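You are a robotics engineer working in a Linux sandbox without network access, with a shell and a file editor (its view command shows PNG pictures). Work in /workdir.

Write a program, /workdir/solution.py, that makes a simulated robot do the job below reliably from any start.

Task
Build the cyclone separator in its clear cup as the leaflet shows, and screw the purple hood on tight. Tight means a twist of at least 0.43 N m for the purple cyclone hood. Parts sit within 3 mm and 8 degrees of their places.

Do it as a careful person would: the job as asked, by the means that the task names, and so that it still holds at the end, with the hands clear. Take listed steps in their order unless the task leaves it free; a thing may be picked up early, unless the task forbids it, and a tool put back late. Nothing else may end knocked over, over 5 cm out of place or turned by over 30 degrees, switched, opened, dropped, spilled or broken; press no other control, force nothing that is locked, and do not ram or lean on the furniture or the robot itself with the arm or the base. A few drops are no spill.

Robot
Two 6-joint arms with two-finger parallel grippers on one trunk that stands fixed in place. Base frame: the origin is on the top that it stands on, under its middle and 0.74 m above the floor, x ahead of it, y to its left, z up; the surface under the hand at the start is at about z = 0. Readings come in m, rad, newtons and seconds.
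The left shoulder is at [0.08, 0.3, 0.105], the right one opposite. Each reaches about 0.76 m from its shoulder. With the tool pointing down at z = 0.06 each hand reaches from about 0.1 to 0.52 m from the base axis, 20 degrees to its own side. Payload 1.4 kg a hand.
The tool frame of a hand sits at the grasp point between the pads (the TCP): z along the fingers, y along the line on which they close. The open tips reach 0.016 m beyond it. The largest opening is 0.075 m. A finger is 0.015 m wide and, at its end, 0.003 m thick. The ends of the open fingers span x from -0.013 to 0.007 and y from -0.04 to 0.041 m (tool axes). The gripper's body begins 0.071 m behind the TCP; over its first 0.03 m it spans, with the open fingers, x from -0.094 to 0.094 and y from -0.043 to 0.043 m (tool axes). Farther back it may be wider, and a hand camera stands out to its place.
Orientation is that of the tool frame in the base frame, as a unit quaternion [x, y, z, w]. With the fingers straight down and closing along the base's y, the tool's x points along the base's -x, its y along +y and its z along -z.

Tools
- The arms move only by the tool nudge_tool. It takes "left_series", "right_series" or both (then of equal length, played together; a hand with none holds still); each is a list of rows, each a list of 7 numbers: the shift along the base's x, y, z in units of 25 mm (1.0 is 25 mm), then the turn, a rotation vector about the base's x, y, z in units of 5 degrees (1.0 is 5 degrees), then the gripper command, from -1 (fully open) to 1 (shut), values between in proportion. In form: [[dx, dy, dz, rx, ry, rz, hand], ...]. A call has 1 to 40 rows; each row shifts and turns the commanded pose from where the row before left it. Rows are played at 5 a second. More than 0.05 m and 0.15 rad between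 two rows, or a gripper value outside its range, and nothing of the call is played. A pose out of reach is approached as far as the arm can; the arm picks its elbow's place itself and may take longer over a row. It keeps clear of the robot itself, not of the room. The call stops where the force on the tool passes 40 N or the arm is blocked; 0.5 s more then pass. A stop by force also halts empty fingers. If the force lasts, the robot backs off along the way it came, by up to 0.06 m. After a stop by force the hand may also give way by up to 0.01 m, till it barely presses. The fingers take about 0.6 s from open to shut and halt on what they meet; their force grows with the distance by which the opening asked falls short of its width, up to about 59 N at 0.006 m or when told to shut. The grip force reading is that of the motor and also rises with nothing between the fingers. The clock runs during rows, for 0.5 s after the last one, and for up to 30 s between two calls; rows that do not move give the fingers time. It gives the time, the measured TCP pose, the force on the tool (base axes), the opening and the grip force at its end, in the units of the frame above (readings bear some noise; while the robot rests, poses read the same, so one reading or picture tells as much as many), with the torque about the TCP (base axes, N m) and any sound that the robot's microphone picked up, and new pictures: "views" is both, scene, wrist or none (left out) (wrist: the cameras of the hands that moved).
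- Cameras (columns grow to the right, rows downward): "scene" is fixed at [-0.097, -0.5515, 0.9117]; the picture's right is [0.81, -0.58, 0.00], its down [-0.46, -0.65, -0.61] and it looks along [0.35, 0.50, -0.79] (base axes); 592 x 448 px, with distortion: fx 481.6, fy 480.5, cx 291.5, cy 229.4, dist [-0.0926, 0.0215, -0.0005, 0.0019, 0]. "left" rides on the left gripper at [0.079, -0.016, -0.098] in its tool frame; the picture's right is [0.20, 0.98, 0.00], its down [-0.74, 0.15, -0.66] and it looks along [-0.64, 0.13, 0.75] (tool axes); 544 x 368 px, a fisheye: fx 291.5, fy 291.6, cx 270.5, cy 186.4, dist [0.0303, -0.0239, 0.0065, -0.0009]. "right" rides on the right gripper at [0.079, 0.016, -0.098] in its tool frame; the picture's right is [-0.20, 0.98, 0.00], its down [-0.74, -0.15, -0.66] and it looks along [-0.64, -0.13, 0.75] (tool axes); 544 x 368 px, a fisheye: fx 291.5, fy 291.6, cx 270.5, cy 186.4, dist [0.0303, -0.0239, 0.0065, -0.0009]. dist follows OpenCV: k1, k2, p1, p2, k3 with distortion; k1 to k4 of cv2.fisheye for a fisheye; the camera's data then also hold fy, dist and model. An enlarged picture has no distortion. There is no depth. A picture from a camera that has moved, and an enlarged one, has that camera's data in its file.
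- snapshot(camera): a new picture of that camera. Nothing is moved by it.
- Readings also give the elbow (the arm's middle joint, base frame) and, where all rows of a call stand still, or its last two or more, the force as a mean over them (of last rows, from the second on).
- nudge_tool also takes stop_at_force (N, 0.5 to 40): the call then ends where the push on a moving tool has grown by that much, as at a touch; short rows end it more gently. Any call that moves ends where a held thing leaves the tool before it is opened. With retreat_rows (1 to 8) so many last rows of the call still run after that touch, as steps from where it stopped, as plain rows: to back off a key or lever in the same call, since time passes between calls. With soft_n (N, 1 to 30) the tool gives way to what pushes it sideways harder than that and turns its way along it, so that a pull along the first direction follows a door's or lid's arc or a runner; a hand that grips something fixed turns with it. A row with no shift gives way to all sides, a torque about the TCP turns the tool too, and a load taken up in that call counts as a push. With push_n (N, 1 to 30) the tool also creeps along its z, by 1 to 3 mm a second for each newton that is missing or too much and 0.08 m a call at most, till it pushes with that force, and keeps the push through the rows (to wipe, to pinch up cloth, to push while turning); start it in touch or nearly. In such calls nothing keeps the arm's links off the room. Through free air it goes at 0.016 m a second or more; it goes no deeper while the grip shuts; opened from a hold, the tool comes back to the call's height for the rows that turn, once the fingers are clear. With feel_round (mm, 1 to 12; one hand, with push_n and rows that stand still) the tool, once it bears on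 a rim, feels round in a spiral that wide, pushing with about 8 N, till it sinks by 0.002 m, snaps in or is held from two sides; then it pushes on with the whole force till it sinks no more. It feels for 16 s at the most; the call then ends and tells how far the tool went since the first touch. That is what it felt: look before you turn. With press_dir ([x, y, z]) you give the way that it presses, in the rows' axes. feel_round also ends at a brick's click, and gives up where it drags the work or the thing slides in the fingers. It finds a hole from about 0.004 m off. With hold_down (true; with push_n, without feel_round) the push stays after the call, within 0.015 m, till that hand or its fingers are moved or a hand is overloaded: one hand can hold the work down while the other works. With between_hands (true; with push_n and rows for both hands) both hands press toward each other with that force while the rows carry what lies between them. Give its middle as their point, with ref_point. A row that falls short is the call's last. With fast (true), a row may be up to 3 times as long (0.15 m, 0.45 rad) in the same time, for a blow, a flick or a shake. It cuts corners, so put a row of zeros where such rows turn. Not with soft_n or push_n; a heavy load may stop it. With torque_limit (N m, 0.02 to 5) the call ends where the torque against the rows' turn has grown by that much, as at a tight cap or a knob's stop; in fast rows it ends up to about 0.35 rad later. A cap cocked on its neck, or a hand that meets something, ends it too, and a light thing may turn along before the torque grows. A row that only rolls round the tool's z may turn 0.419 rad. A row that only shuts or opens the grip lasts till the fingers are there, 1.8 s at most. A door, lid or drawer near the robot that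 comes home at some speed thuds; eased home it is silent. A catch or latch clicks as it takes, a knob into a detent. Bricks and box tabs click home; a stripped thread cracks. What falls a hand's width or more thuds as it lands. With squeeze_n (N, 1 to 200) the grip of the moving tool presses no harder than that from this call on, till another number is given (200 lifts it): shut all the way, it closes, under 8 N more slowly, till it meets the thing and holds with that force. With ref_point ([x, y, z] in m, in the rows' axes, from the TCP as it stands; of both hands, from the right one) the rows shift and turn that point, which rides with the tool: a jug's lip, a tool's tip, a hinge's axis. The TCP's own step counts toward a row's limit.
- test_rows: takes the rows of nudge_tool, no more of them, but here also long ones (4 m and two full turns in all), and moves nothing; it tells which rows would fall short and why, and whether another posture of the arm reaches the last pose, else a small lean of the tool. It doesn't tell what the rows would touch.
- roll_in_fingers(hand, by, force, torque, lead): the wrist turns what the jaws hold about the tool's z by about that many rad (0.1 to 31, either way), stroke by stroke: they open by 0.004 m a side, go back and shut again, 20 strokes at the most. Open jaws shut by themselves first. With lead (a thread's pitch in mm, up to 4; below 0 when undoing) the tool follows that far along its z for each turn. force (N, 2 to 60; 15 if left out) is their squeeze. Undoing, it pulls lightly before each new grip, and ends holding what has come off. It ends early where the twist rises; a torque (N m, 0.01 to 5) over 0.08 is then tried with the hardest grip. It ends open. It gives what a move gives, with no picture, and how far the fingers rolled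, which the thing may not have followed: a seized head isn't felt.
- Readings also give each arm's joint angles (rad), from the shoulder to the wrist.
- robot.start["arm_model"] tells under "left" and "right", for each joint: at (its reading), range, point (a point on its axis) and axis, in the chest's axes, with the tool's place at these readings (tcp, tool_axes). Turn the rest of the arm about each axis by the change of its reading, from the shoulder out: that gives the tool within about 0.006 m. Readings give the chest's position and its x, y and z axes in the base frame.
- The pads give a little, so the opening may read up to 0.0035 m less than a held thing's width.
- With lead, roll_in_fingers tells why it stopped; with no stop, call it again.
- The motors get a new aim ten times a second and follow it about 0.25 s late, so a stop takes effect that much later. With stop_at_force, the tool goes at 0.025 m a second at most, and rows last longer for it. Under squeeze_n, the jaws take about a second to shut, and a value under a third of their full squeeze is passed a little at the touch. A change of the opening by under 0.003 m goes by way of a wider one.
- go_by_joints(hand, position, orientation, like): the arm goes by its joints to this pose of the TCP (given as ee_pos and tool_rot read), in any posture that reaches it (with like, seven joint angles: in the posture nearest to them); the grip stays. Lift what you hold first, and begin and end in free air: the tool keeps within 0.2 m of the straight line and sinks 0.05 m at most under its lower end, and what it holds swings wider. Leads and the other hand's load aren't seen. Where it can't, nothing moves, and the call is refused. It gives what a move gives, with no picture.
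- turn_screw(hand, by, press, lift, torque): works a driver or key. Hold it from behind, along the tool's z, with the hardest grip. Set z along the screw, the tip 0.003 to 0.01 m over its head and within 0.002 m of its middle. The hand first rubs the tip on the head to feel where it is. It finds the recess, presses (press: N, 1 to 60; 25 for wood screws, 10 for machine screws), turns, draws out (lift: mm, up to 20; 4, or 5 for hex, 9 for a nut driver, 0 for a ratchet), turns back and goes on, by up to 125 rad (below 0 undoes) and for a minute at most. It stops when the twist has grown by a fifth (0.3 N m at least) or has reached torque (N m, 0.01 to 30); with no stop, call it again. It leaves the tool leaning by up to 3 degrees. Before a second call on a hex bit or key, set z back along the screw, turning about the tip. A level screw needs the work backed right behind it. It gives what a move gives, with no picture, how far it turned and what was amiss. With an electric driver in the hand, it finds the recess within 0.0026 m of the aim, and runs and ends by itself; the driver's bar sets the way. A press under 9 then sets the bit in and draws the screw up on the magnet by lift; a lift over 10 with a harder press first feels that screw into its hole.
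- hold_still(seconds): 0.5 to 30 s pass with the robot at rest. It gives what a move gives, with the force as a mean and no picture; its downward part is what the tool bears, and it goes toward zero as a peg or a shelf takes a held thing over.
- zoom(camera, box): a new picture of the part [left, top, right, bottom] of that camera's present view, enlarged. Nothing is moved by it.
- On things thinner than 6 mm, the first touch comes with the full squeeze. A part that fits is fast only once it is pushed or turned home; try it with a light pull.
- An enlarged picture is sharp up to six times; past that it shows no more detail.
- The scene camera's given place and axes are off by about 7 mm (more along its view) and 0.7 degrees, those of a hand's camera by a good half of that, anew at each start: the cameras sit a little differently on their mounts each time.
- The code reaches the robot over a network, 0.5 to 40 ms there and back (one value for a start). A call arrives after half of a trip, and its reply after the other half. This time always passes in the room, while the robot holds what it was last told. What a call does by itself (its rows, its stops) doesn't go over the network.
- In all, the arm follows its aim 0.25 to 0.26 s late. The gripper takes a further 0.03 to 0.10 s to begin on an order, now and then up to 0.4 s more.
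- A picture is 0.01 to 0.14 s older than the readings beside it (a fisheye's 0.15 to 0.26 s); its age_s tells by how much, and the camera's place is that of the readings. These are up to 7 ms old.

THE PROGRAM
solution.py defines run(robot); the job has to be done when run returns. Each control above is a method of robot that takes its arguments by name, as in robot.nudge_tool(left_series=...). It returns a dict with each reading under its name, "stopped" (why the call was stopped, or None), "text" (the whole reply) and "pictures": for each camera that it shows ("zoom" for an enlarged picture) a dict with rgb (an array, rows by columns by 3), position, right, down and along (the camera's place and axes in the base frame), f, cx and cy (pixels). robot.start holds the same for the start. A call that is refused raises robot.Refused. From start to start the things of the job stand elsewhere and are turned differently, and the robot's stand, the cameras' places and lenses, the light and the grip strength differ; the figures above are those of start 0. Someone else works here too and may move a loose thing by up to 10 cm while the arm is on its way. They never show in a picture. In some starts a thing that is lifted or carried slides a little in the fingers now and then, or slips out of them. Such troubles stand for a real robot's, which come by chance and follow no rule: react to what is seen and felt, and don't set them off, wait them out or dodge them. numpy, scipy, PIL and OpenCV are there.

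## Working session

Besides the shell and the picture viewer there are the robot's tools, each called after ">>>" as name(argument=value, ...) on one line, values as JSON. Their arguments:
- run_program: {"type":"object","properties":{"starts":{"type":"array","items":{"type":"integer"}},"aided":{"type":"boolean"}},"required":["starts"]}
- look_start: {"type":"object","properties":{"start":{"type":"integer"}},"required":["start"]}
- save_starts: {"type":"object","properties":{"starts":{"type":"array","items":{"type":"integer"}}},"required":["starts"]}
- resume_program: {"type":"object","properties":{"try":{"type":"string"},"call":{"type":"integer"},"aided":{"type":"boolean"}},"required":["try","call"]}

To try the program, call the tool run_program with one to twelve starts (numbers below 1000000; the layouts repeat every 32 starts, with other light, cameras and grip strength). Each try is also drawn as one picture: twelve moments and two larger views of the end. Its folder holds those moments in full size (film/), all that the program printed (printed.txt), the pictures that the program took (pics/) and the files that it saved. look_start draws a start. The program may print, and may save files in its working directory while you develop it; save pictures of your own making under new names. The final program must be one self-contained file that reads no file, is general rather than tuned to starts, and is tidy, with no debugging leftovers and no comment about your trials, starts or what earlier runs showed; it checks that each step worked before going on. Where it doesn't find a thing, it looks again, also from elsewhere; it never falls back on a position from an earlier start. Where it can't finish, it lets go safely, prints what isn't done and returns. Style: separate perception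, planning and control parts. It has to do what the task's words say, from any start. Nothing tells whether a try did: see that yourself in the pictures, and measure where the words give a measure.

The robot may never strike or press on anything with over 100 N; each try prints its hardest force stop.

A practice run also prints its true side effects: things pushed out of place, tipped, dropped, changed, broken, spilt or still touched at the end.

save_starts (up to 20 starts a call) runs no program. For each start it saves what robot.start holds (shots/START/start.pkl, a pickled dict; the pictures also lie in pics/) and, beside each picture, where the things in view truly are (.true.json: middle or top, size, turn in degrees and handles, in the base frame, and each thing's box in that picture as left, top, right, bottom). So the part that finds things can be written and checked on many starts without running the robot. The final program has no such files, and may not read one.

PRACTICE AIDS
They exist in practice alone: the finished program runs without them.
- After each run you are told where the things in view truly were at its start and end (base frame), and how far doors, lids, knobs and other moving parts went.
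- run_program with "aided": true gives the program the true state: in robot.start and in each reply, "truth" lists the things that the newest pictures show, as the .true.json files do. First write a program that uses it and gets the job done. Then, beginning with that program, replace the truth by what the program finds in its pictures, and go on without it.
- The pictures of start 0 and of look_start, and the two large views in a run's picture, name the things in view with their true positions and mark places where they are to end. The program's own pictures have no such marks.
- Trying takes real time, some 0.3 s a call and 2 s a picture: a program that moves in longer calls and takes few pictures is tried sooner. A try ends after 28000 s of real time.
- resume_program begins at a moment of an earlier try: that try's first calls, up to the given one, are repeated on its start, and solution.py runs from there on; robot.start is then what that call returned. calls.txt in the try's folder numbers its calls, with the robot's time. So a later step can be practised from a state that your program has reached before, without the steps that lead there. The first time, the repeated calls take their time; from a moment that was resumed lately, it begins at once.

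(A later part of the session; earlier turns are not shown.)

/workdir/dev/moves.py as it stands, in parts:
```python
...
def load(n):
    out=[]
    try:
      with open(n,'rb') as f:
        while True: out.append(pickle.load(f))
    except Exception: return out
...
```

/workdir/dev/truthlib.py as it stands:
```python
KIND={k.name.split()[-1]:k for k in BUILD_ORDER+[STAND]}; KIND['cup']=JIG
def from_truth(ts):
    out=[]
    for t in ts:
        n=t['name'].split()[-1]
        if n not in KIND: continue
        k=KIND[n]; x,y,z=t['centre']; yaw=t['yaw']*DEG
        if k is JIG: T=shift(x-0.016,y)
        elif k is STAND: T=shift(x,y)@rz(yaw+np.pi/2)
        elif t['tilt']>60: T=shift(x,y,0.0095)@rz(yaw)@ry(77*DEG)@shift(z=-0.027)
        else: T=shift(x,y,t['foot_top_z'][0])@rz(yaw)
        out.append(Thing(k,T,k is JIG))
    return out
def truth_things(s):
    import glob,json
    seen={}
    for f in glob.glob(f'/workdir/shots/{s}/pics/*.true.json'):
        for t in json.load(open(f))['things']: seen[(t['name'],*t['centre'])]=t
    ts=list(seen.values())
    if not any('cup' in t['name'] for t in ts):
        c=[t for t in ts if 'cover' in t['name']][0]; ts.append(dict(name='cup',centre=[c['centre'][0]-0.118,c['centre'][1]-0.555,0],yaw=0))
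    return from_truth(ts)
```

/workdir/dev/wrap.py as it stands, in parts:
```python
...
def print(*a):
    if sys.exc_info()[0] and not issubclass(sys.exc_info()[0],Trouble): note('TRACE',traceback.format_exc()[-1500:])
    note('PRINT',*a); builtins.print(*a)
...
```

```bash
cd /workdir; cat dev/wrap.py; cat dev/lib.py; cat dev/bias4.py
```

```text
# ============================ development logging ============================
import sys,pickle,io,os,time,traceback,builtins
class DEV:
    log=[]; views=[]; truth=[]; job=None; t0=time.time(); notes=[]; moves=[]
def note(*a):
    s='%6.1f '%(DEV.job.arms['left'].link.readings['clock'] if DEV.job else 0)+' '.join(str(x) for x in a)
    with open('notes.txt','a') as f: f.write(s+'\n')
def print(*a):
    if sys.exc_info()[0] and not issubclass(sys.exc_info()[0],Trouble): note('TRACE',traceback.format_exc()[-1500:])
    note('PRINT',*a); builtins.print(*a)
class _P(pickle.Pickler):
    def persistent_id(s,o):
        if isinstance(o,Kind): return ('kind',o.name)
        if isinstance(o,View) and hasattr(o,'num'): return ('view',o.num,o.pose.tolist(),None if o.table_tint is None else list(o.table_tint))
        if isinstance(o,Thing): return ('thing',o.kind.name,o.pose.tolist(),o.fixed)
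        if isinstance(o,Fit): return ('fit',o.pose.tolist(),o.motion.tolist(),float(o.support),o.count,o.information.tolist())
def _dump(o):
    b=io.BytesIO(); _P(b).dump(o); return b.getvalue()
def _append(name,o):
    with open(name,'ab') as f: pickle.dump(o,f)
def _r(v,k=1): return '['+' '.join('%.*f'%(k,x) for x in np.ravel(v))+']'
def _true_pose(t):
    n=t['name'].split()[-1]; k=KIND.get(n)
    if k is None or 'centre' not in t: return None
    return k,np.array(t['centre']),t
def _vs_truth(thing):
    j=DEV.job.bench.jig
    if j is None or DEV.true_jig is None: return ''
    W=DEV.true_jig@inv(j.pose); m=apply(W,thing.middle[None])[0]
    c=[x for x in map(_true_pose,DEV.truth) if x and x[0] is thing.kind]
    if not c: return 'no truth'
    k,p,t=min(c,key=lambda x:norm(x[1]-m))
    s='err%s tilt %.1f/%s'%(_r((m-p)*1000),tilt(thing.pose)/DEG,t['tilt'])
    if k.period: s+=' yaw %.1f'%(wrap(heading(W@thing.pose)-t['yaw']*DEG-(np.pi/2 if k is STAND else 0),k.period)/DEG)
    return s+' true%s'%_r(p*1000,0)
DEV.true_jig=None
KIND={k.name.split()[-1]:k for k in BUILD_ORDER+[STAND]}
_call=Link.call
def _logged_call(self,control,**a):
    r=_call(self,control,**a)
    if r.get('truth'):
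        DEV.truth=r['truth']
        for t in r['truth']:
            if t['name'].endswith('cup') and DEV.true_jig is None: DEV.true_jig=shift(t['centre'][0]-0.016,t['centre'][1])
    if control=='test_rows' and 'every row is in reach' not in r['text']: note('  test_rows:',r['text'][:260].replace('\n',' '))
    if control=='nudge_tool':
        extra=[l for l in r['text'].split('\n') if not l.startswith(('left','right','chest','clock','truth','head'))]
        if extra: note('  >>',str(extra)[:300])
    return r
Link.call=_logged_call
_view=Eyes.view
def _logged_view(self,camera,picture):
    v=_view(self,camera,picture); v.num=len(DEV.views); DEV.views.append(None)
    os.makedirs('dbg',exist_ok=True); cv2.imwrite('dbg/%03d.png'%v.num,picture['rgb'][...,::-1],[cv2.IMWRITE_PNG_COMPRESSION,1]); cv2.imwrite('dbg/%03dc.png'%v.num,v.covered)
    _append('views.pkl',dict(num=v.num,camera=camera,meta={k:x for k,x in picture.items() if k!='rgb'},truth=DEV.truth,pose=v.pose,clock=self.link.readings['clock'],
        arms={h:dict(joints=a.joints,readout=a.readout,trend=a.trend,errors=a.model.errors,mount=a.model.nominal_mount,width=a.width,force=a.read('ft_force')) for h,a in self.arms.items()}))
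    return v
Eyes.view=_logged_view
def _wrap(name):
    f=globals()[name]
    def g(*a):
        blob=_dump(a); t=time.process_time(); r=f(*a); t=time.process_time()-t
        n=len(DEV.log); DEV.log.append(None); j=DEV.job.bench.jig
        _append('log.pkl',dict(n=n,name=name,args=blob,result=_dump(r),jig=None if j is None else j.pose,true_jig=DEV.true_jig))
        vs=a[0] if isinstance(a[0],list) else [a[0]]; tag='#%d %s v%s %.1fs'%(n,name,vs[-1].num if vs else None,t)
        if name=='find': note(tag,a[1].name,len(r),'of',a[2],'least %.2f'%a[5],*[_r(x.middle*1000,0)+(_vs_truth(x) if DEV.job.bench.lost else '') for x in r])
        elif name=='find_fallen': note(tag,a[1].name,'near',_r(a[2]*1000,0),'->',r and _vs_truth(r))
        elif name=='find_moved':
            if r: note(tag,a[1].kind.name,'MOVED by %.0f'%(apart(r,a[1])*1000),_vs_truth(r))
        elif name=='has_left':
            if r: note(tag,a[1].kind.name,'LEFT')
        elif name=='measure_camera': note(tag,'reach %.1f sup %.2f n %d'%(a[2],r[1].support,r[1].count),_r(mmdeg(gap(r[0],a[0].pose))))
        elif name=='measure_tcp': note(tag,None if r is None else _r((r-place(inv(a[1])))*1000))
        elif name=='measure_assembly': note(tag,'sup %.2f n %d'%(r.support,r.count),'top moves',_r((a[1][-1].at(r.motion@a[1][-1].pose).middle-a[1][-1].middle)*1000),_r(mmdeg(gap(r.motion,np.eye(4)))[3:]))
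        else: note(tag,a[1].kind.name.split()[-1],'sup %.2f n %d'%(r.support,r.count),'moved',_r(mmdeg(gap(r.pose,a[1].pose))),_vs_truth(a[1].at(r.pose)))
        return r
    globals()[name]=g
def mmdeg(v): return np.asarray(v)*np.repeat([1000,1/DEG],3)
for _n in 'find find_moved find_fallen has_left measure_camera measure_tcp measure_assembly measure_loose measure_held measure_seated'.split(): _wrap(_n)
_follow=Arm.follow
def _logged_follow(self,corners,speed,touching=False):
    q0,a0,t0,l0=self.readout,self.aim,self.trend.copy(),self.lags.copy()
    try: _follow(self,corners,speed,touching)
    finally:
        T=self.model.tool(np.array(corners[-1]))
        _append('moves.pkl',dict(arm=self.name,q0=q0,aim0=a0,trend0=t0,lags=l0,corners=np.array(corners),speed=speed,touching=touching,q=self.readout,aim=self.aim,trend=self.trend,load=self.load.thing.kind.name if self.load else None))
        note('   %s v%.2f%s at'%(self.name[0],speed,'T' if touching else ''),_r(place(self.tool)*1000,0),'err',_r(mmdeg(gap(self.tool,T))),'F',_r(self.read('ft_force'),0),'Mz %.2f'%self.read('moment')[2],'w %.1f'%(self.width*1000))
Arm.follow=_logged_follow
def _trace(cls,name,after=None):
    f=getattr(cls,name)
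    def g(self,*a):
        t=time.time(); r=f(self,*a); note('== %s %.0fs real %.0f'%(name,time.time()-t,time.time()-DEV.t0),after(self,a,r) if after else ''); return r
    setattr(cls,name,g)
def _move(s,a,m):
    q=s.spaces[m.hand].model.solve(m.tool)
    return 'MOVE %s %s cost %.1f pitch %.0f skew %.0f final %s'%(m.thing.kind.name.upper(),m.hand,m.cost,np.degrees(np.arctan2(-m.grip[2,0],-m.grip[2,2])),np.degrees(np.arcsin(m.grip[2,1])),m.spot.final)+_r(q/DEG,0)+' to'+_r(place(m.spot.pose)*1000,0)
_trace(MovePlanner,'first_move',_move)
_trace(Scout,'inspect',lambda s,a,r:'None' if r is None else 'fixed %s off %s '%(r.fixed,_r((r.middle-a[1].at(a[2].pose).middle)*1000))+_vs_truth(r))
_trace(Scout,'look_at',lambda s,a,r:r[0].name+' camera '+_r(place(r[0].model.camera(r[0].joints))*1000,0))
_trace(Screwing,'tighten',lambda s,a,r:'turned %.0f last %.2f base %.2f'%(s.turned/DEG,s.moments[-1],np.median(s.moments[:12])))
_trace(Scout,'calibrate',lambda s,a,r:_r(a[0].model.errors/np.r_[[DEG]*6,[MM]*3,[DEG]*3,[MM]*3,[DEG]*3])+' resid '+' '.join('%.1f'%(norm(apply(a[0].model.camera(q)@inv(c),s.bench.jig.middle[None])[0]-s.bench.jig.middle)*1000) for q,c,_ in a[0].calibration.sightings))
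def _surveyed(s,a,r):
    seen={}
    for v in _load('views.pkl'):
        for t in v['truth']: seen[(t['name'],*t['centre'])]=t
    DEV.truth=list(seen.values())
    return 'base '+_r(place(s.bench.robot_base)*1000)+(' true offset '+_r(mmdeg(gap(s.bench.jig.pose,DEV.true_jig))) if DEV.true_jig is not None else '')+''.join('\n         %s %s'%(t.kind.name.split()[-1],_vs_truth(t)) for t in s.bench.things[1:])
def _load(name):
    out=[]
    with open(name,'rb') as f:
        while True:
            try: out.append(pickle.load(f))
            except EOFError: return out
_trace(Scout,'survey',_surveyed)
_trace(Scout,'clear_view',lambda s,a,r:str([int(np.abs(parkings(x.side)-x.parking).sum(1).argmin()) for x in s.arms.values()])+' hidden %.2f'%r.mean())
_trace(Job,'lower',lambda s,a,r:str(r)+' z %.1f'%((place(a[0].held.pose)[2]-place(a[2])[2])*1000))
_init=Job.__init__
def _job_init(self,robot): _init(self,robot); DEV.job=self
Job.__init__=_job_init
_run=run
def run(robot):
    try: _run(robot)
    except Exception: print(traceback.format_exc()[-1200:])
    note('END real %.0f'%(time.time()-DEV.t0)); builtins.print('end; to do:',len(DEV.job.bench.to_do),'tight',DEV.job.tight,'real %.0f'%(time.time()-DEV.t0))
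import resource
_run2=run
def run(robot):
    _run2(robot); note('END maxrss MB',resource.getrusage(resource.RUSAGE_SELF).ru_maxrss//1024,'cpu %.0f'%time.process_time())
import sys,json,glob,pickle,time,os
for f in sorted(glob.glob('/workdir/src/[a-g]*.py')): exec(compile(open(f).read(),f,'exec'))
np.set_printoptions(precision=3,suppress=True,linewidth=170)
exec(open('/workdir/dev/truthlib.py').read())
def draw(view,things,others=(),scale=1.5,col=(0,255,0),im=None,mask=True):
    if im is None:
        im=view.picture['rgb'].copy()
        if mask: im[view.covered>0]=im[view.covered>0]*0.7+np.array([70,0,0])
        im=cv2.resize(im,None,fx=scale,fy=scale,interpolation=cv2.INTER_CUBIC)
    if things:
        for u,v in Outline(view,things,others).pixels: cv2.circle(im,(int(((u+.5)*scale-.5)*16),int(((v+.5)*scale-.5)*16)),10,col,-1,cv2.LINE_AA,4)
    return im
def tile(ims,cols,path='/tmp/m.png',scale=1):
    ims=[cv2.resize(i,None,fx=scale,fy=scale,interpolation=cv2.INTER_AREA) for i in ims] if scale!=1 else ims
    h=max(i.shape[0] for i in ims); w=max(i.shape[1] for i in ims); M=np.zeros((h*((len(ims)+cols-1)//cols),w*cols,3),np.uint8)
    for k,i in enumerate(ims): M[k//cols*h:k//cols*h+i.shape[0],k%cols*w:k%cols*w+i.shape[1]]=i
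    cv2.imwrite(path,M[...,::-1])
def label(im,t): im=im.copy(); cv2.putText(im,t,(5,18),0,0.55,(0,0,0),3); cv2.putText(im,t,(5,18),0,0.55,(255,255,0),1); return im
def nominal(h):
    s=SIDE[h]; return frame([[0.2028*s,0.9792,0],[-0.7385,0.153*s,-0.657],[-0.643,0.1333*s,0.754]],(0.079,-0.016*s,-0.098))
def q6(r,h): return np.array(r[h+'_joint angles'])[[0,1,3,4,5,6]]
def mmdeg(v): return np.round(np.asarray(v)*np.repeat([1000,1/DEG],3),1)
import io
KINDS={k.name:k for k in list(globals().values()) if isinstance(k,Kind)}
def _loadall(name):
    out=[]
    if not os.path.exists(name): return out
    with open(name,'rb') as f:
        while True:
            try: out.append(pickle.load(f))
            except EOFError: return out
class Run:
    def __init__(s,n):
        n=str(n).split('.')+['*']; s.dir=sorted(glob.glob('/workdir/runs/%03d_start%s'%(int(n[0]),n[1])))[-1]; s.views=_loadall(s.dir+'/views.pkl'); s.log=_loadall(s.dir+'/log.pkl'); s.cache={}
        s.jig=next((e['jig'] for e in s.log if e['jig'] is not None),None); s.true_jig=s.log[-1]['true_jig'] if s.log else None
    @property
    def moves(s): return _loadall(s.dir+'/moves.pkl')
    def view(s,n,pose=None,tint=None):
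        m=s.views[n]; v=View(dict(m['meta'],rgb=cv2.imread(s.dir+'/dbg/%03d.png'%n)[...,::-1].copy()),m['pose'] if pose is None else np.array(pose),[])
        v.covered=cv2.imread(s.dir+'/dbg/%03dc.png'%n,0); v.table_tint=None if tint is None else np.array(tint); v.num=n; v.info=m; return v
    def un(s,blob):
        things={}
        class U(pickle.Unpickler):
            def persistent_load(u,p):
                if p[0]=='kind': return KINDS[p[1]]
                if p[0]=='view': return s.view(*p[1:])
                if p[0]=='thing': return things.setdefault(str(p),Thing(KINDS[p[1]],np.array(p[2]),p[3]))
                if p[0]=='fit': return Fit(np.array(p[1]),np.array(p[2]),p[3],p[4],np.array(p[5]))
        return U(io.BytesIO(blob)).load()
    def call(s,n): e=s.log[n]; return e['name'],s.un(e['args']),s.un(e['result'])
    def truth(s,vnum):
        "true things of a view, in the program's world"
        W=s.jig@inv(s.true_jig); return [t.at(W@t.pose) for t in from_truth(s.views[vnum]['truth'])]
    def picture(s,n,scale=1,again=False):
        name,a,r=s.call(n)
        if again: r=globals()[name](*a)
        v=a[0][-1] if isinstance(a[0],list) else a[0]
        if name=='measure_camera': v.pose=r[0]; return label(draw(v,[a[1]],scale=scale),'#%d %.2f'%(n,r[1].support))
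        if name=='measure_assembly': return label(draw(v,[t.at(r.motion@t.pose) for t in a[1]],a[2],scale=scale),'#%d %.2f'%(n,r.support))
        im=draw(v,[a[1]],a[2],scale=scale,col=(255,0,0))
        if name=='has_left': return label(im,'#%d %s'%(n,r))
        return label(draw(v,[a[1].at(r.pose)],a[2],scale=scale,im=im),'#%d %s %.2f'%(n,name[8:],r.support))
exec(open('/workdir/dev/lib.py').read())
from collections import defaultdict
S=defaultdict(list); Q=defaultdict(list)
for d in [d for n in sys.argv[1:] for d in sorted(glob.glob('/workdir/runs/%03d_start*'%int(n)))]:
    R=Run('%d.%s'%(int(d.split('/')[-1][:3]),d.split('start')[-1])); L=R.log
    chain=[]   # (nominal thing, measured thing)
    def chained(fixed):
        out=[]
        for t in fixed:
            c=[m for n,m in chain if n.kind is t.kind and norm(n.middle-t.middle)<0.008]
            out.append(t.at(shift(*(c[-1].middle-t.middle)[:2])@t.pose) if c else t)
        return out
    for i,e in enumerate(L):
        if e['name']!='measure_seated' or [x['name'] for x in L[i-3:i]]!=['measure_held','measure_assembly','measure_assembly']: continue
        (_,ah,rh),(_,a1,r1),(_,a2,r2),(_,as_,rs)=[R.call(j) for j in (i-3,i-2,i-1,i)]; k=ah[1].kind
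        if rs.support<0.45: continue
        m2=measure_assembly(a2[0],chained(a2[1]),a2[2]).motion
        meas=Thing(k,inv(m2)@rs.pose); nom=Thing(k,inv(r2.motion)@as_[1].pose)
        tr=lambda v:sorted([t for t in R.truth(v.num) if t.kind is k],key=lambda t:norm(t.middle-nom.middle)+(0 if k is not CONE else 0))
        th,ts=tr(ah[0]),tr(as_[0][0])
        if ts:
            mj=measure_assembly(a2[0],a2[1][:1],a2[1][1:]+a2[2])
            Q[k.name].append(np.array([(Thing(k,inv(m)@rs.pose).middle-ts[0].middle)[:2] for m in (np.eye(4),r2.motion,m2,mj.motion)])*1000)
        if th and k is not CONE:
            seat=Thing(k,levelled(R.jig,k.seat*MM)); held=(ah[1].at(rh.pose).middle-th[0].middle)[:2]
            m1=measure_assembly(a1[0],chained(a1[1]),a1[2]).motion
            mj=measure_assembly(a1[0],a1[1][:1],a1[1][1:]+a1[2])
            E=[(seat.at(m@seat.pose).middle-seat.middle)[:2]-held for m in (np.eye(4),r1.motion,m1,mj.motion)]
            E+= [(E[0]+E[1])/2,(E[0]+E[2])/2]
            S[k.name].append(np.r_[np.array(E)*1000,[(mj.support,mj.count)]])
        chain.append((nom,meas))
print('aim: calib, nominal-assembly, chain, jig only, half nominal, half chain')
for k,v in S.items():
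    v=np.array(v); r=norm(v[:,:-1],axis=2); print('%-24s n%d rms'%(k,len(v)),np.sqrt((r**2).mean(0)).round(2),'max',r.max(0).round(1),'jig sup/n',v[:,-1].mean(0).round(2))
print('verify: calib, nominal, chain, jig only')
for k,v in Q.items():
    v=np.array(v); r=norm(v,axis=2); print('%-24s n%d rms'%(k,len(v)),np.sqrt((r**2).mean(0)).round(2),'max',r.max(0).round(1))
```

```bash
cd /workdir; cat src/c1_views.py; cat dev/truthlib.py
```

```text
# =============================================================================
# Perception: pictures
# =============================================================================

# Log red/green, log blue/green and log brightness against the table: means, then spreads.
COLOURS = {
    "table": ((0, 0, 0), (0.04, 0.04, 0.45)),
    "grey": ((0.11, -0.05, -0.4), (0.05, 0.06, 0.6)),
    "black": ((0.11, -0.04, -1.2), (0.08, 0.08, 0.45)),
    "charcoal": ((0.16, -0.06, -0.65), (0.06, 0.06, 0.35)),
    "white": ((0.19, -0.13, 0.5), (0.07, 0.07, 0.25)),
    "wood": ((0.39, -0.46, -0.05), (0.08, 0.1, 0.4)),
    "yellow": ((0.4, -1.25, -0.4), (0.12, 0.3, 0.7)),
    "orange": ((0.87, -0.8, -0.3), (0.18, 0.3, 0.5)),
    "blue": ((-0.33, 0.41, -0.35), (0.13, 0.13, 0.4)),
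    "purple": ((0.53, 0.57, -0.6), (0.17, 0.2, 0.5)),
}
TABLE_TINT = (-0.18, 0.09, 4.7)     # till it has been measured with the camera at hand


def tints(rgb):
    red, green, blue = np.moveaxis(np.log(rgb + 6), -1, 0)
    return np.stack([red - green, blue - green, (red + green + blue) / 3], -1)


class Lens:
    """Maps points in a camera's own frame to pixels."""

    def __init__(self, picture):
        self.height, self.width = picture["rgb"].shape[:2]
        self.focal = np.array([picture["f"], picture.get("fy", picture["f"])])
        self.centre = np.array([picture["cx"], picture["cy"]])
        self.model, self.dist = picture.get("model"), picture.get("dist")

    def pixels(self, points):
        flat, depth = points[..., :2], points[..., 2:]
        if self.model == "fisheye":
            r = norm(flat, axis=-1, keepdims=True) + 1e-12
            angle = np.minimum(np.arctan2(r, depth), 1.6)
            flat = flat / r * angle * np.polyval([*self.dist[::-1], 1], angle ** 2)
        else:
            flat = flat / np.maximum(depth, 1e-4)
            if self.model:
                k1, k2, p1, p2, k3 = self.dist
                x, y = flat[..., :1], flat[..., 1:]
                r2 = x * x + y * y
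                flat = (flat * (np.polyval([k3, k2, k1, 1], r2) + 2 * p1 * y + 2 * p2 * x)
                        + r2 * (p2, p1))
        return flat * self.focal + self.centre

    def inside(self, pixels, border=3):
        return ((pixels > border) & (pixels < np.subtract((self.width, self.height), border + 1))
                ).all(-1)

    def box_round(self, points, least):
        """A square box inside the picture that holds as many of the points as it can."""
        size = np.array([self.width, self.height])
        pixels = np.clip(self.pixels(points), 0, size)
        low, high = pixels.min(0), pixels.max(0)
        half = np.clip((high - low).max() / 2 + 4, least / 2, size.min() / 2)
        middle = np.clip((low + high) / 2, half, size - half)
        return [int(value) for value in (*(middle - half), *(middle + half))]


def reported_pose(picture):
    return frame([picture["right"], picture["down"], picture["along"]], picture["position"])


class View:
    """A picture, its camera's pose, and which of its pixels the robot covers."""

    def __init__(self, picture, pose, covers):
        self.picture, self.lens, self.pose = picture, Lens(picture), pose
        self.covered = np.zeros(picture["rgb"].shape[:2], np.uint8)
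        self.table_tint, self.likenesses, self.edges = TABLE_TINT, {}, {}
        for balls in covers:
            self.cover(balls)

    def cover(self, balls):
        centres = apply(inv(self.pose), balls[:, :3])
        ahead = centres[:, 2] > balls[:, 3] + 0.01
        if ahead.any():
            sphere = np.vstack([circle(1.08, 8), circle(0.75, 4, 0.75), circle(0.75, 4, -0.75)])
            outline = self.lens.pixels(centres[ahead, None] + balls[ahead, 3:, None] * sphere)
            hull = cv2.convexHull(np.clip(outline, -9000, 9000).reshape(-1, 2).astype(np.int32))
            cv2.fillConvexPoly(self.covered, hull, 1)
            cv2.polylines(self.covered, [hull], True, 1, 5)

    def project(self, points):
        return self.lens.pixels((points - place(self.pose)) @ self.pose[:3, :3])

    def scale(self, point):
        """Pixels to the metre at that point."""
        return self.lens.focal[0] / norm(point - place(self.pose), axis=-1)

    def index(self, pixels):
        rounded = np.clip(pixels + 0.5, 0, (self.lens.width - 1, self.lens.height - 1)).astype(int)
        return rounded[..., 1], rounded[..., 0]

    def shows(self, points):
        pixels = self.project(points)
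        return self.lens.inside(pixels) & (self.covered[self.index(pixels)] == 0)

    def unhidden(self, points, things):
        """Which of the points (n x 3) are in view with none of the things before them."""
        seen, eye = self.shows(points), place(self.pose)
        rays = points - eye
        for thing in things:
            shape, middle = thing.kind.shape, thing.middle - eye
            along = np.clip(rays @ middle / (rays * rays).sum(1), 0, 1)
            near = seen & (norm(rays * along[:, None] - middle, axis=1) < shape.size)
            if near.any():
                local = apply(inv(thing.pose), np.vstack([eye, points[near]]))
                seen[near] = ~shape.hides(local[1:], local[0])
        return seen

    @cached_property
    def smooth(self):
        return cv2.GaussianBlur(self.picture["rgb"].astype(np.float32), (0, 0), 0.7)

    def measure_table(self, points, things):
        """The table's tint, taken as that of the bluer among these points; None if few show."""
        points = points[self.unhidden(points, things)]
        if len(points) < 100:
            return None
        found = tints(self.smooth[self.index(self.project(points))])
        low, high = np.percentile(found[:, 0], (10, 35))
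        return np.median(found[(found[:, 0] >= low) & (found[:, 0] <= high)], 0)

    def likeness(self, colour, points):
        """How much the picture has that colour at the points, and which of them it shows."""
        if colour not in self.likenesses:
            seen = tints(self.smooth[::2, ::2]) - self.table_tint
            like, table = (np.exp(-0.5 * (((seen - mean) / spread) ** 2).sum(-1))
                           for mean, spread in (COLOURS[colour], COLOURS["table"]))
            self.likenesses[colour] = (like / (like + table + 0.04)).astype(np.float16)
        pixels = self.project(points)
        rows, columns = self.index(pixels)
        shown = self.lens.inside(pixels) & (self.covered[rows, columns] == 0)
        return self.likenesses[colour][rows // 2, columns // 2] * shown, shown

    def coarseness(self, point):
        """By how much the picture is shrunk for a first search round that point."""
        return int(np.clip(round(self.scale(point) / 1300), 2, 6))

    def edge_maps(self, shrink):
        """For twelve directions, how much of an edge lies near each pixel of the shrunk picture."""
        if shrink not in self.edges:
            image = cv2.GaussianBlur(self.smooth, (0, 0), 0.4 * shrink)
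            dx, dy = (cv2.Sobel(image, cv2.CV_32F, i, 1 - i) * shrink / 8 for i in (1, 0))
            xx, xy, yy, level = (
                cv2.resize(values.sum(2), None, None, 1 / shrink, 1 / shrink, cv2.INTER_AREA)
                for values in (dx * dx, dx * dy, dy * dy, image / 3))
            strength = (xx + yy) / (level + 40) ** 2
            strength /= strength + 0.08 ** 2
            angle = np.arctan2(2 * xy, xx - yy) / 2
            maps = []
            for direction in np.arange(12, dtype=np.float32) * np.pi / 12:
                near = cv2.GaussianBlur(strength * np.cos(angle - direction) ** 12, (0, 0), 0.9)
                maps.append(1.5 * (near - 0.7 * cv2.blur(near, (15, 15))))
            self.edges[shrink] = np.array(maps, np.float16)
        return self.edges[shrink]

    def edge_score(self, pixels, normals, shrink):
        """How well each set of pixels lies on edges that run across the normals."""
        direction = np.round(np.arctan2(normals[:, 1], normals[:, 0]) / (np.pi / 12)).astype(int)
        rows, columns = self.index(pixels)
        usable = self.lens.inside(pixels) & (self.covered[rows, columns] == 0)
        maps = self.edge_maps(shrink)
        values = maps[direction % 12, np.minimum(rows // shrink, maps.shape[1] - 1),
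                      np.minimum(columns // shrink, maps.shape[2] - 1)]
        return (values * usable).sum(-1, dtype=float)

    def edges_across(self, pixels, normals, width):
        """Offsets along each normal of the four strongest edges, and their strengths."""
        offsets = np.arange(-width - 2, width + 3.0)
        spots = pixels[:, None] + normals[:, None] * offsets[:, None]
        sideways = normals[:, None, ::-1] * (1.2, -1.2)
        colours = sum(cv2.remap(self.smooth, (spots + k * sideways).astype(np.float32), None,
                                cv2.INTER_CUBIC, borderMode=cv2.BORDER_REPLICATE)
                      for k in (-1, 0, 1)) / 3
        slope = norm(colours[:, 2:] - colours[:, :-2], axis=2)
        before, here, after = slope[:, :-2], slope[:, 1:-1], slope[:, 2:]
        exact = offsets[2:-2] + (before - after) / 2 / np.minimum(before - 2 * here + after, -1e-6)
        contrast = here / (colours[:, 2:-2].mean(2) + 40)
        peak = (here > before) & (here >= after) & (contrast > 0.025)
        strength = peak * contrast ** 2 / (contrast ** 2 + 0.08 ** 2)
        best = np.argsort(-strength, axis=1)[:, :4]
        return np.take_along_axis(exact, best, 1), np.take_along_axis(strength, best, 1)


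# =============================================================================
# Perception: laying the shapes' edges on those in the pictures
# =============================================================================

class Outline:
    """The edge points of some things that one view should show."""

    def __init__(self, view, things, others):
        points, directions = [], []
        for thing in things:
            eye = place(inv(thing.pose) @ view.pose)
            step = min(5 / view.scale(thing.middle), thing.kind.shape.size / 6)
            local, along = thing.kind.shape.edges(eye, max(step, thing.kind.shape.size / 40))
            points.append(apply(thing.pose, local))
            directions.append(along @ thing.pose[:3, :3].T)
        points, directions = np.vstack(points), np.vstack(directions)
        seen = view.unhidden(points, [*things, *others])
        self.view, self.points = view, points[seen]
        self.pixels = view.project(self.points)
        tangents = view.project(self.points + 1e-4 * directions[seen]) - self.pixels
        self.normals = tangents[:, ::-1] * (-1, 1) / (norm(tangents, axis=1, keepdims=True) + 1e-12)

    def search(self, width):
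        self.offsets, self.strengths = self.view.edges_across(self.pixels, self.normals, width)

    def compare(self, motion, centre, spread):
        """For each moved point: its distance to an edge, a weight, and a Jacobian row."""
        points = apply(motion, self.points)
        moved = ((self.view.project(points + 1e-5 * np.eye(4, 3, -1)[:, None]) - self.pixels)
                 * self.normals).sum(-1)
        misses = self.offsets - moved[0][:, None]
        weights = self.strengths * np.exp(-0.5 * (misses / spread) ** 2)
        total = weights.sum(1) + 1e-12
        sure = np.minimum(1, 1.5 * (weights * self.strengths).sum(1) / total)
        slopes = (moved[1:] - moved[0]).T / 1e-5
        return ((weights * misses).sum(1) / total, sure * total / (total + 0.15),
                np.c_[slopes, np.cross(points - centre, slopes)])


@dataclass
class Fit:
    pose: np.ndarray            # where the first of the things turned out to be
    motion: np.ndarray          # what moves them all there
    support: float = 0.0        # the share of their edges that was found
    count: int = 0              # how many edge points were in view
    information: np.ndarray = field(default_factory=lambda: np.zeros((6, 6)))

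    @property
    def worth(self):
        return self.support * self.count / (self.count + 20)


def outlines(views, things, others, motion):
    moved = [thing.at(motion @ thing.pose) for thing in things]
    found = (Outline(view, moved, others) for view in views)
    return [outline for outline in found if len(outline.points) >= 8]


def refine(views, things, others, centre, doubt, motion):
    """Improves a motion of the things; doubt is the covariance of a twist round centre."""
    trust, anchor, first = inv(doubt), shift(*centre), things[0]
    shrink = max(view.coarseness(first.middle) for view in views)
    spin = np.r_[0, 0, 0, (motion @ first.pose)[:3, 2]]
    no_spin = np.outer(spin, spin) * (0 if first.kind.period else 1e10)     # for round things
    for width in sorted({3 * shrink, 6, 3}, reverse=True):
        seen, start = outlines(views, things, others, motion), motion
        if not seen:
            return Fit(first.pose, np.eye(4))
        for outline in seen:
            outline.search(width)
        for spread in np.geomspace(width / 2, max(width / 5, 0.7), 4):
            pivot = place(motion @ anchor)
            rows = [outline.compare(motion @ inv(start), pivot, spread) for outline in seen]
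            misses, weights, jacobian = map(np.concatenate, zip(*rows))
            weighted = jacobian.T * weights / spread ** 2 / max(1, weights.sum() / 60)
            information = weighted @ jacobian
            pull = weighted @ misses - trust @ gap(motion @ anchor, anchor)
            motion = twist(np.linalg.solve(information + trust + no_spin, pull), pivot) @ motion
    pose = motion @ first.pose
    if not first.kind.period:
        pose = pose @ rz(-heading(inv(first.pose) @ pose))
    return Fit(pose, motion, weights.mean(), len(weights), information)


def promising(views, things, others, motions, count):
    """The few distinct motions that put most edges of the things on edges in the views."""
    seen = outlines(views, things, others, np.eye(4))
    if not seen:
        return
    scores, total = np.zeros(len(motions)), sum(len(outline.points) for outline in seen)
    for outline in seen:
        view, step = outline.view, 1 + total * len(motions) // 800000
        shrink = view.coarseness(things[0].middle)
        pixels = view.project(apply(motions, outline.points[::step]))
        scores += step * view.edge_score(pixels, outline.normals[::step], shrink) / (total + 20)
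    probe = view.project(apply(motions, outline.points[::len(outline.points) // 8]))
    for _ in range(count):
        best = scores.argmax()
        if np.isfinite(scores[best]):
            yield scores[best], motions[best]
        scores[norm(probe - probe[best], axis=2).max(1) < 3 * shrink] = -np.inf


def align(views, options, others, doubt, trials, centre=None, tries=2, kept=0):
    """Finds which option (a list of things) matches the views best, and how it must move.

    The trials are twists to start from; they and the doubt are about the centre,
    or about the middle of an option's first thing.
    """
    starts = []
    for things in options:
        pivot = things[0].middle if centre is None else centre
        starts += [(score, things, pivot, motion) for score, motion
                   in promising(views, things, others, twist(trials, pivot), tries)]
    starts.sort(key=lambda start: -start[0])
    best = Fit(options[0][0].pose, np.eye(4))
    for _, things, pivot, motion in starts[:kept or tries]:
        fit = refine(views, things, others, pivot, doubt, motion)
        if fit.worth > 0.7 * best.worth:
            again = refine(views, things, others, pivot, doubt, fit.motion)
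            best = max(best, fit, again, key=lambda fit: fit.worth)
    return best


def doubts(*sigmas, axes=np.eye(4)):
    """The covariance of a twist from six spreads (mm, degrees) along the given axes."""
    root = np.kron(np.eye(2), axes[:3, :3]) * np.array(sigmas) * np.repeat([MM, DEG], 3)
    return root @ root.T


def trial_twists(x=(0,), y=(0,), z=(0,), about_x=(0,), about_y=(0,), about_z=(0,), axes=np.eye(4)):
    """All combinations of shifts (mm) and turns (degrees) along the given axes."""
    steps = np.c_[tuple(grid(x, y, z, about_x, about_y, about_z))] * np.repeat([MM, DEG], 3)
    return (steps.reshape(-1, 3) @ axes[:3, :3].T).reshape(-1, 6)
KIND={k.name.split()[-1]:k for k in BUILD_ORDER+[STAND]}; KIND['cup']=JIG
def from_truth(ts):
    out=[]
    for t in ts:
        n=t['name'].split()[-1]
        if n not in KIND: continue
        k=KIND[n]; x,y,z=t['centre']; yaw=t['yaw']*DEG
        if k is JIG: T=shift(x-0.016,y)
        elif k is STAND: T=shift(x,y)@rz(yaw+np.pi/2)
        elif t['tilt']>60: T=shift(x,y,0.0095)@rz(yaw)@ry(77*DEG)@shift(z=-0.027)
        else: T=shift(x,y,t['foot_top_z'][0])@rz(yaw)
        out.append(Thing(k,T,k is JIG))
    return out
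def truth_things(s):
    import glob,json
    seen={}
    for f in glob.glob(f'/workdir/shots/{s}/pics/*.true.json'):
        for t in json.load(open(f))['things']: seen[(t['name'],*t['centre'])]=t
    ts=list(seen.values())
    if not any('cup' in t['name'] for t in ts):
        c=[t for t in ts if 'cover' in t['name']][0]; ts.append(dict(name='cup',centre=[c['centre'][0]-0.118,c['centre'][1]-0.555,0],yaw=0))
    return from_truth(ts)
```

```bash
cd /workdir; grep -n "disc\|DISC\|deck\|DECK\|cartridge\|CARTRIDGE" runs/040_start227/notes.txt | cut -c1-210 | tail -60; python3 - <<'E'
import pickle
f=open('/workdir/runs/040_start227/views.pkl','rb'); v=pickle.load(f); print(v['truth'][0])
E
```

```text
53:  79.8 #31 find v32 0.4s blue vortex disc 1 of 1 least 0.62 [407 -263 17]
55:  79.8 #33 find v32 0.4s white cone deck 1 of 1 least 0.62 [444 212 10]
57:  79.8 #35 find v32 1.1s small pleated cartridge 0 of 1 least 0.62
61:  91.0 #37 find v34 0.2s small pleated cartridge 1 of 1 least 0.62 [135 -473 15]
66:         disc err[1.0 -1.7 -0.5] tilt 0.2/0 yaw -0.4 true[410 -277 18]
73:         deck err[2.4 0.4 -0.1] tilt 0.1/0 yaw 0.4 true[449 196 10]
76:         cartridge err[-1.8 -2.6 0.5] tilt 0.1/0 true[140 -484 15]
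176: 255.8 == first_move 0s real 348 MOVE WHITE CONE DECK left cost 0.6 pitch 25 skew -0 final True[17 18 107 29 96 9] to[287 -120 92]
179: 270.6 #239 measure_loose v94 0.4s deck sup 0.79 n 796 moved [-1.9 1.3 1.7 0.3 -0.2 0.1] err[0.5 1.6 1.6] tilt 0.5/0 yaw 0.4 true[449 196 10]
184: 277.6 #241 measure_held v95 0.2s deck sup 0.75 n 678 moved [-0.2 1.4 0.4 0.2 0.0 -0.0] err[0.2 0.1 1.6] tilt 1.0/1 yaw -0.5 true[449 199 33]
187: 284.0 #242 measure_held v96 0.3s deck sup 0.69 n 677 moved [-0.0 0.0 -0.0 0.0 0.0 0.0] err[-0.5 0.5 0.5] tilt 0.3/0 yaw 0.1 true[293 -134 123]
197: 294.2 #245 measure_seated v98 0.3s deck sup 0.82 n 420 moved [-0.9 0.8 0.6 0.2 0.0 -0.0] err[-1.8 0.1 1.0] tilt 0.1/0 yaw -0.1 true[292 -134 102]
363: 605.6 == first_move 0s real 826 MOVE BLUE VORTEX DISC right cost 0.1 pitch 20 skew -0 final True[4 9 115 33 93 8] to[287 -120 113]
365: 613.0 #407 measure_loose v182 0.3s disc sup 0.75 n 503 moved [-1.9 0.3 0.5 -0.4 -0.0 0.1] err[-0.9 -1.3 -0.0] tilt 0.3/0 yaw -0.2 true[410 -277 18]
369: 619.2 #409 measure_held v183 0.2s disc sup 0.70 n 444 moved [-0.5 2.2 0.3 -0.1 -0.0 0.2] err[-0.6 -0.5 1.1] tilt 0.4/0 yaw 0.0 true[408 -275 42]
372: 624.7 #410 measure_held v184 0.2s disc sup 0.69 n 445 moved [0.0 0.0 -0.0 -0.0 -0.0 -0.1] err[-0.9 -0.9 1.0] tilt 0.2/0 yaw -0.2 true[292 -134 146]
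380: 632.7 #413 measure_seated v186 0.4s disc sup 0.70 n 555 moved [-0.0 -0.1 0.6 0.0 0.0 -0.5] err[-0.2 -0.7 0.8] tilt 0.3/0 yaw -0.4 true[292 -134 131]
382: 632.7 == first_move 0s real 883 MOVE SMALL PLEATED CARTRIDGE right cost 0.4 pitch 20 skew -0 final True[-67 -24 144 38 100 23] to[287 -120 126]
384: 640.3 #419 measure_loose v192 0.5s cartridge sup 0.73 n 639 moved [1.7 -0.9 1.5 -0.5 -0.1 0.0] err[-0.1 -3.4 2.0] tilt 0.5/0 true[140 -484 15]
387: 645.7 #421 measure_held v193 0.2s cartridge sup 0.71 n 547 moved [0.3 0.9 -0.3 0.1 -0.2 0.0] err[0.7 -3.2 2.6] tilt 0.6/0 true[140 -484 41]
388: 653.2 DROP cartridge f0.35 from [-11 -277 100] -> cartridge [-20 -312 27] tilt 90;
390: 653.2 PRINT The small pleated cartridge: dropped on purpose.
392: 657.0 #424 find v198 1.1s small pleated cartridge 1 of 1 least 0.62 [269 -436 26]err[-0.1 -3.3 -1.0] tilt 90.0/90 true[272 -447 27]
393: 657.0 == first_move 7s real 921 MOVE SMALL PLEATED CARTRIDGE right cost 6.6 pitch -105 skew -0 final False[-48 16 110 63 82 39] to[175 -480 27]
395: 669.1 #427 measure_loose v200 0.6s cartridge sup 0.65 n 655 moved [-0.4 2.2 2.3 0.1 0.0 -0.3] err[-0.4 -1.1 1.3] tilt 89.9/90 true[272 -447 27]
398: 674.6 #429 measure_held v201 0.2s cartridge sup 0.68 n 519 moved [-0.7 -0.2 -0.7 0.1 -0.0 0.5] err[-0.0 -1.1 1.4] tilt 89.3/91 true[271 -447 49]
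401: 678.1 PRINT The small pleated cartridge: the right arm was stopped: stopped in row 14 (right hand): the held thing left the tool; the commanded pose is now the measured one.
403: 681.9 #432 find v206 1.3s small pleated cartridge 1 of 1 least 0.62 [205 -454 26]err[-1.1 -1.7 -0.6] tilt 89.8/90 true[209 -467 27]
404: 681.9 == first_move 16s real 967 MOVE SMALL PLEATED CARTRIDGE right cost 6.6 pitch -105 skew -0 final False[-48 15 112 66 93 -4] to[215 -480 27]
406: 693.9 #435 measure_loose v208 0.7s cartridge sup 0.65 n 547 moved [0.8 0.5 1.3 0.1 0.1 0.0] err[-0.2 -1.2 0.8] tilt 89.7/90 true[209 -467 27]
409: 699.2 #437 measure_held v209 0.2s cartridge sup 0.66 n 517 moved [-0.2 0.0 0.0 -0.0 -0.0 0.1] err[0.4 -0.6 1.4] tilt 90.0/90 true[209 -469 51]
412: 703.4 #438 measure_held v210 0.7s cartridge sup 0.63 n 516 moved [-0.0 0.0 0.0 -0.0 -0.0 -0.0] err[-1.2 -1.5 1.3] tilt 89.9/89 true[204 -494 36]
420: 713.1 #439 measure_seated v212 0.4s cartridge sup 0.64 n 693 moved [-0.6 -3.5 1.2 0.0 0.5 0.4] err[-1.6 -1.1 2.3] tilt 89.5/90 true[204 -497 26]
422: 713.1 == first_move 0s real 1002 MOVE SMALL PLEATED CARTRIDGE right cost 3.0 pitch 50 skew 0 final True[-95 -7 148 36 52 84] to[287 -120 126]
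424: 722.3 #445 measure_loose v218 0.6s cartridge sup 0.73 n 484 moved [-30.0 -2.6 -0.0 -1.1 178.7 -15.6] err[-1.6 -3.5 2.2] tilt 89.8/90 true[204 -497 26]
425: 722.3 PRINT The small pleated cartridge: it has been moved.
427: 727.0 == first_move 0s real 1021 MOVE SMALL PLEATED CARTRIDGE right cost 4.0 pitch 60 skew -0 final True[-36 24 107 70 111 -29] to[287 -120 126]
429: 734.2 #452 measure_loose v224 0.5s cartridge sup 0.68 n 414 moved [0.2 1.7 -1.3 -0.0 0.5 0.4] err[-1.4 -1.8 0.8] tilt 90.3/90 true[204 -497 26]
432: 739.5 #454 measure_held v225 0.2s cartridge sup 0.65 n 351 moved [-0.9 -0.0 1.2 -0.0 0.6 0.2] err[-0.5 -0.7 2.5] tilt 91.4/91 true[204 -499 50]
435: 747.0 #455 measure_held v226 0.7s cartridge sup 0.60 n 351 moved [0.0 0.0 0.1 0.1 -0.1 -0.0] err[-0.8 -1.2 0.6] tilt 0.3/1 true[294 -135 169]
448: 761.2 #458 measure_seated v228 0.3s cartridge sup 0.70 n 302 moved [3.4 1.7 -0.2 -0.1 0.3 -0.0] err[-0.3 -0.2 0.4] tilt 0.3/0 true[295 -133 141]
450: 761.2 PRINT The small pleated cartridge: it is not seen to sit right.
452: 766.3 #461 find v233 1.3s small pleated cartridge 0 of 1 least 0.62
455: 773.8 #462 find v234 1.7s small pleated cartridge 0 of 1 least 0.62
457: 773.8 #464 measure_seated v235 0.4s cartridge sup 0.72 n 429 moved [2.3 0.5 -0.0 -0.2 -0.3 0.0] err[1.4 -1.2 0.0] tilt 0.2/0 true[295 -133 141]
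{'name': 'grey dust tube', 'centre': [0.327, 0.025, 0.034], 'size': [0.051, 0.051, 0.067], 'yaw': 104.0, 'tilt': 0, 'foot_top_z': [0.0, 0.067]}
```

```bash
cd /workdir; ls runs/041_start283/film runs/041_start283/pics | head -40; cat runs/041_start283/printed.txt; grep -h "== inspect" runs/03[89]_*/notes.txt | head -5; time python3 dev/bias4.py 38 39 2>&1 | tail -22
```

```text
runs/041_start283/film:
00_0s.png
01_21s.png
02_63s.png
03_90s.png
04_111s.png
05_143s.png
06_203s.png
07_256s.png
08_320s.png
09_394s.png
10_551s.png
11_623s.png

runs/041_start283/pics:
000_left.json
000_left.png
000_right.json
000_right.png
000_scene.json
000_scene.png
013_scene.json
013_scene.png
014_zoom.json
014_zoom.png
015_zoom.json
015_zoom.png
016_zoom.json
016_zoom.png
017_zoom.json
017_zoom.png
018_zoom.json
018_zoom.png
020_zoom.json
020_zoom.png
021_zoom.json
021_zoom.png
022_zoom.json
022_zoom.png
023_zoom.json
 116.6 == inspect 3s real 186 fixed True off [-0.1 0.4 0.0] err[-0.1 -0.2 -0.5] tilt 0.0/0 true[292 66 48]
 154.4 == inspect 2s real 248 fixed True off [-0.1 -0.5 0.0] err[-0.1 -0.5 0.0] tilt 0.0/0 true[292 65 59]
 183.9 == inspect 4s real 299 fixed True off [0.7 -0.8 0.0] err[0.7 -0.6 0.0] tilt 0.0/0 true[292 65 84]
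 211.0 == inspect 3s real 346 fixed True off [0.7 -0.1 0.0] err[0.7 0.1 0.0] tilt 0.0/0 yaw 0.1 true[292 65 102]
 251.3 == inspect 4s real 411 fixed True off [-0.4 1.0 0.0] err[1.3 0.6 0.0] tilt 0.0/0 true[291 30 95]
Traceback (most recent call last):
  File "/workdir/dev/bias4.py", line 20, in <module>
    th,ts=tr(ah[0]),tr(as_[0][0])
                       ~~~~~~^^^
TypeError: 'View' object is not subscriptable
real	0m0.747s
user	0m0.736s
sys	0m0.105s
```

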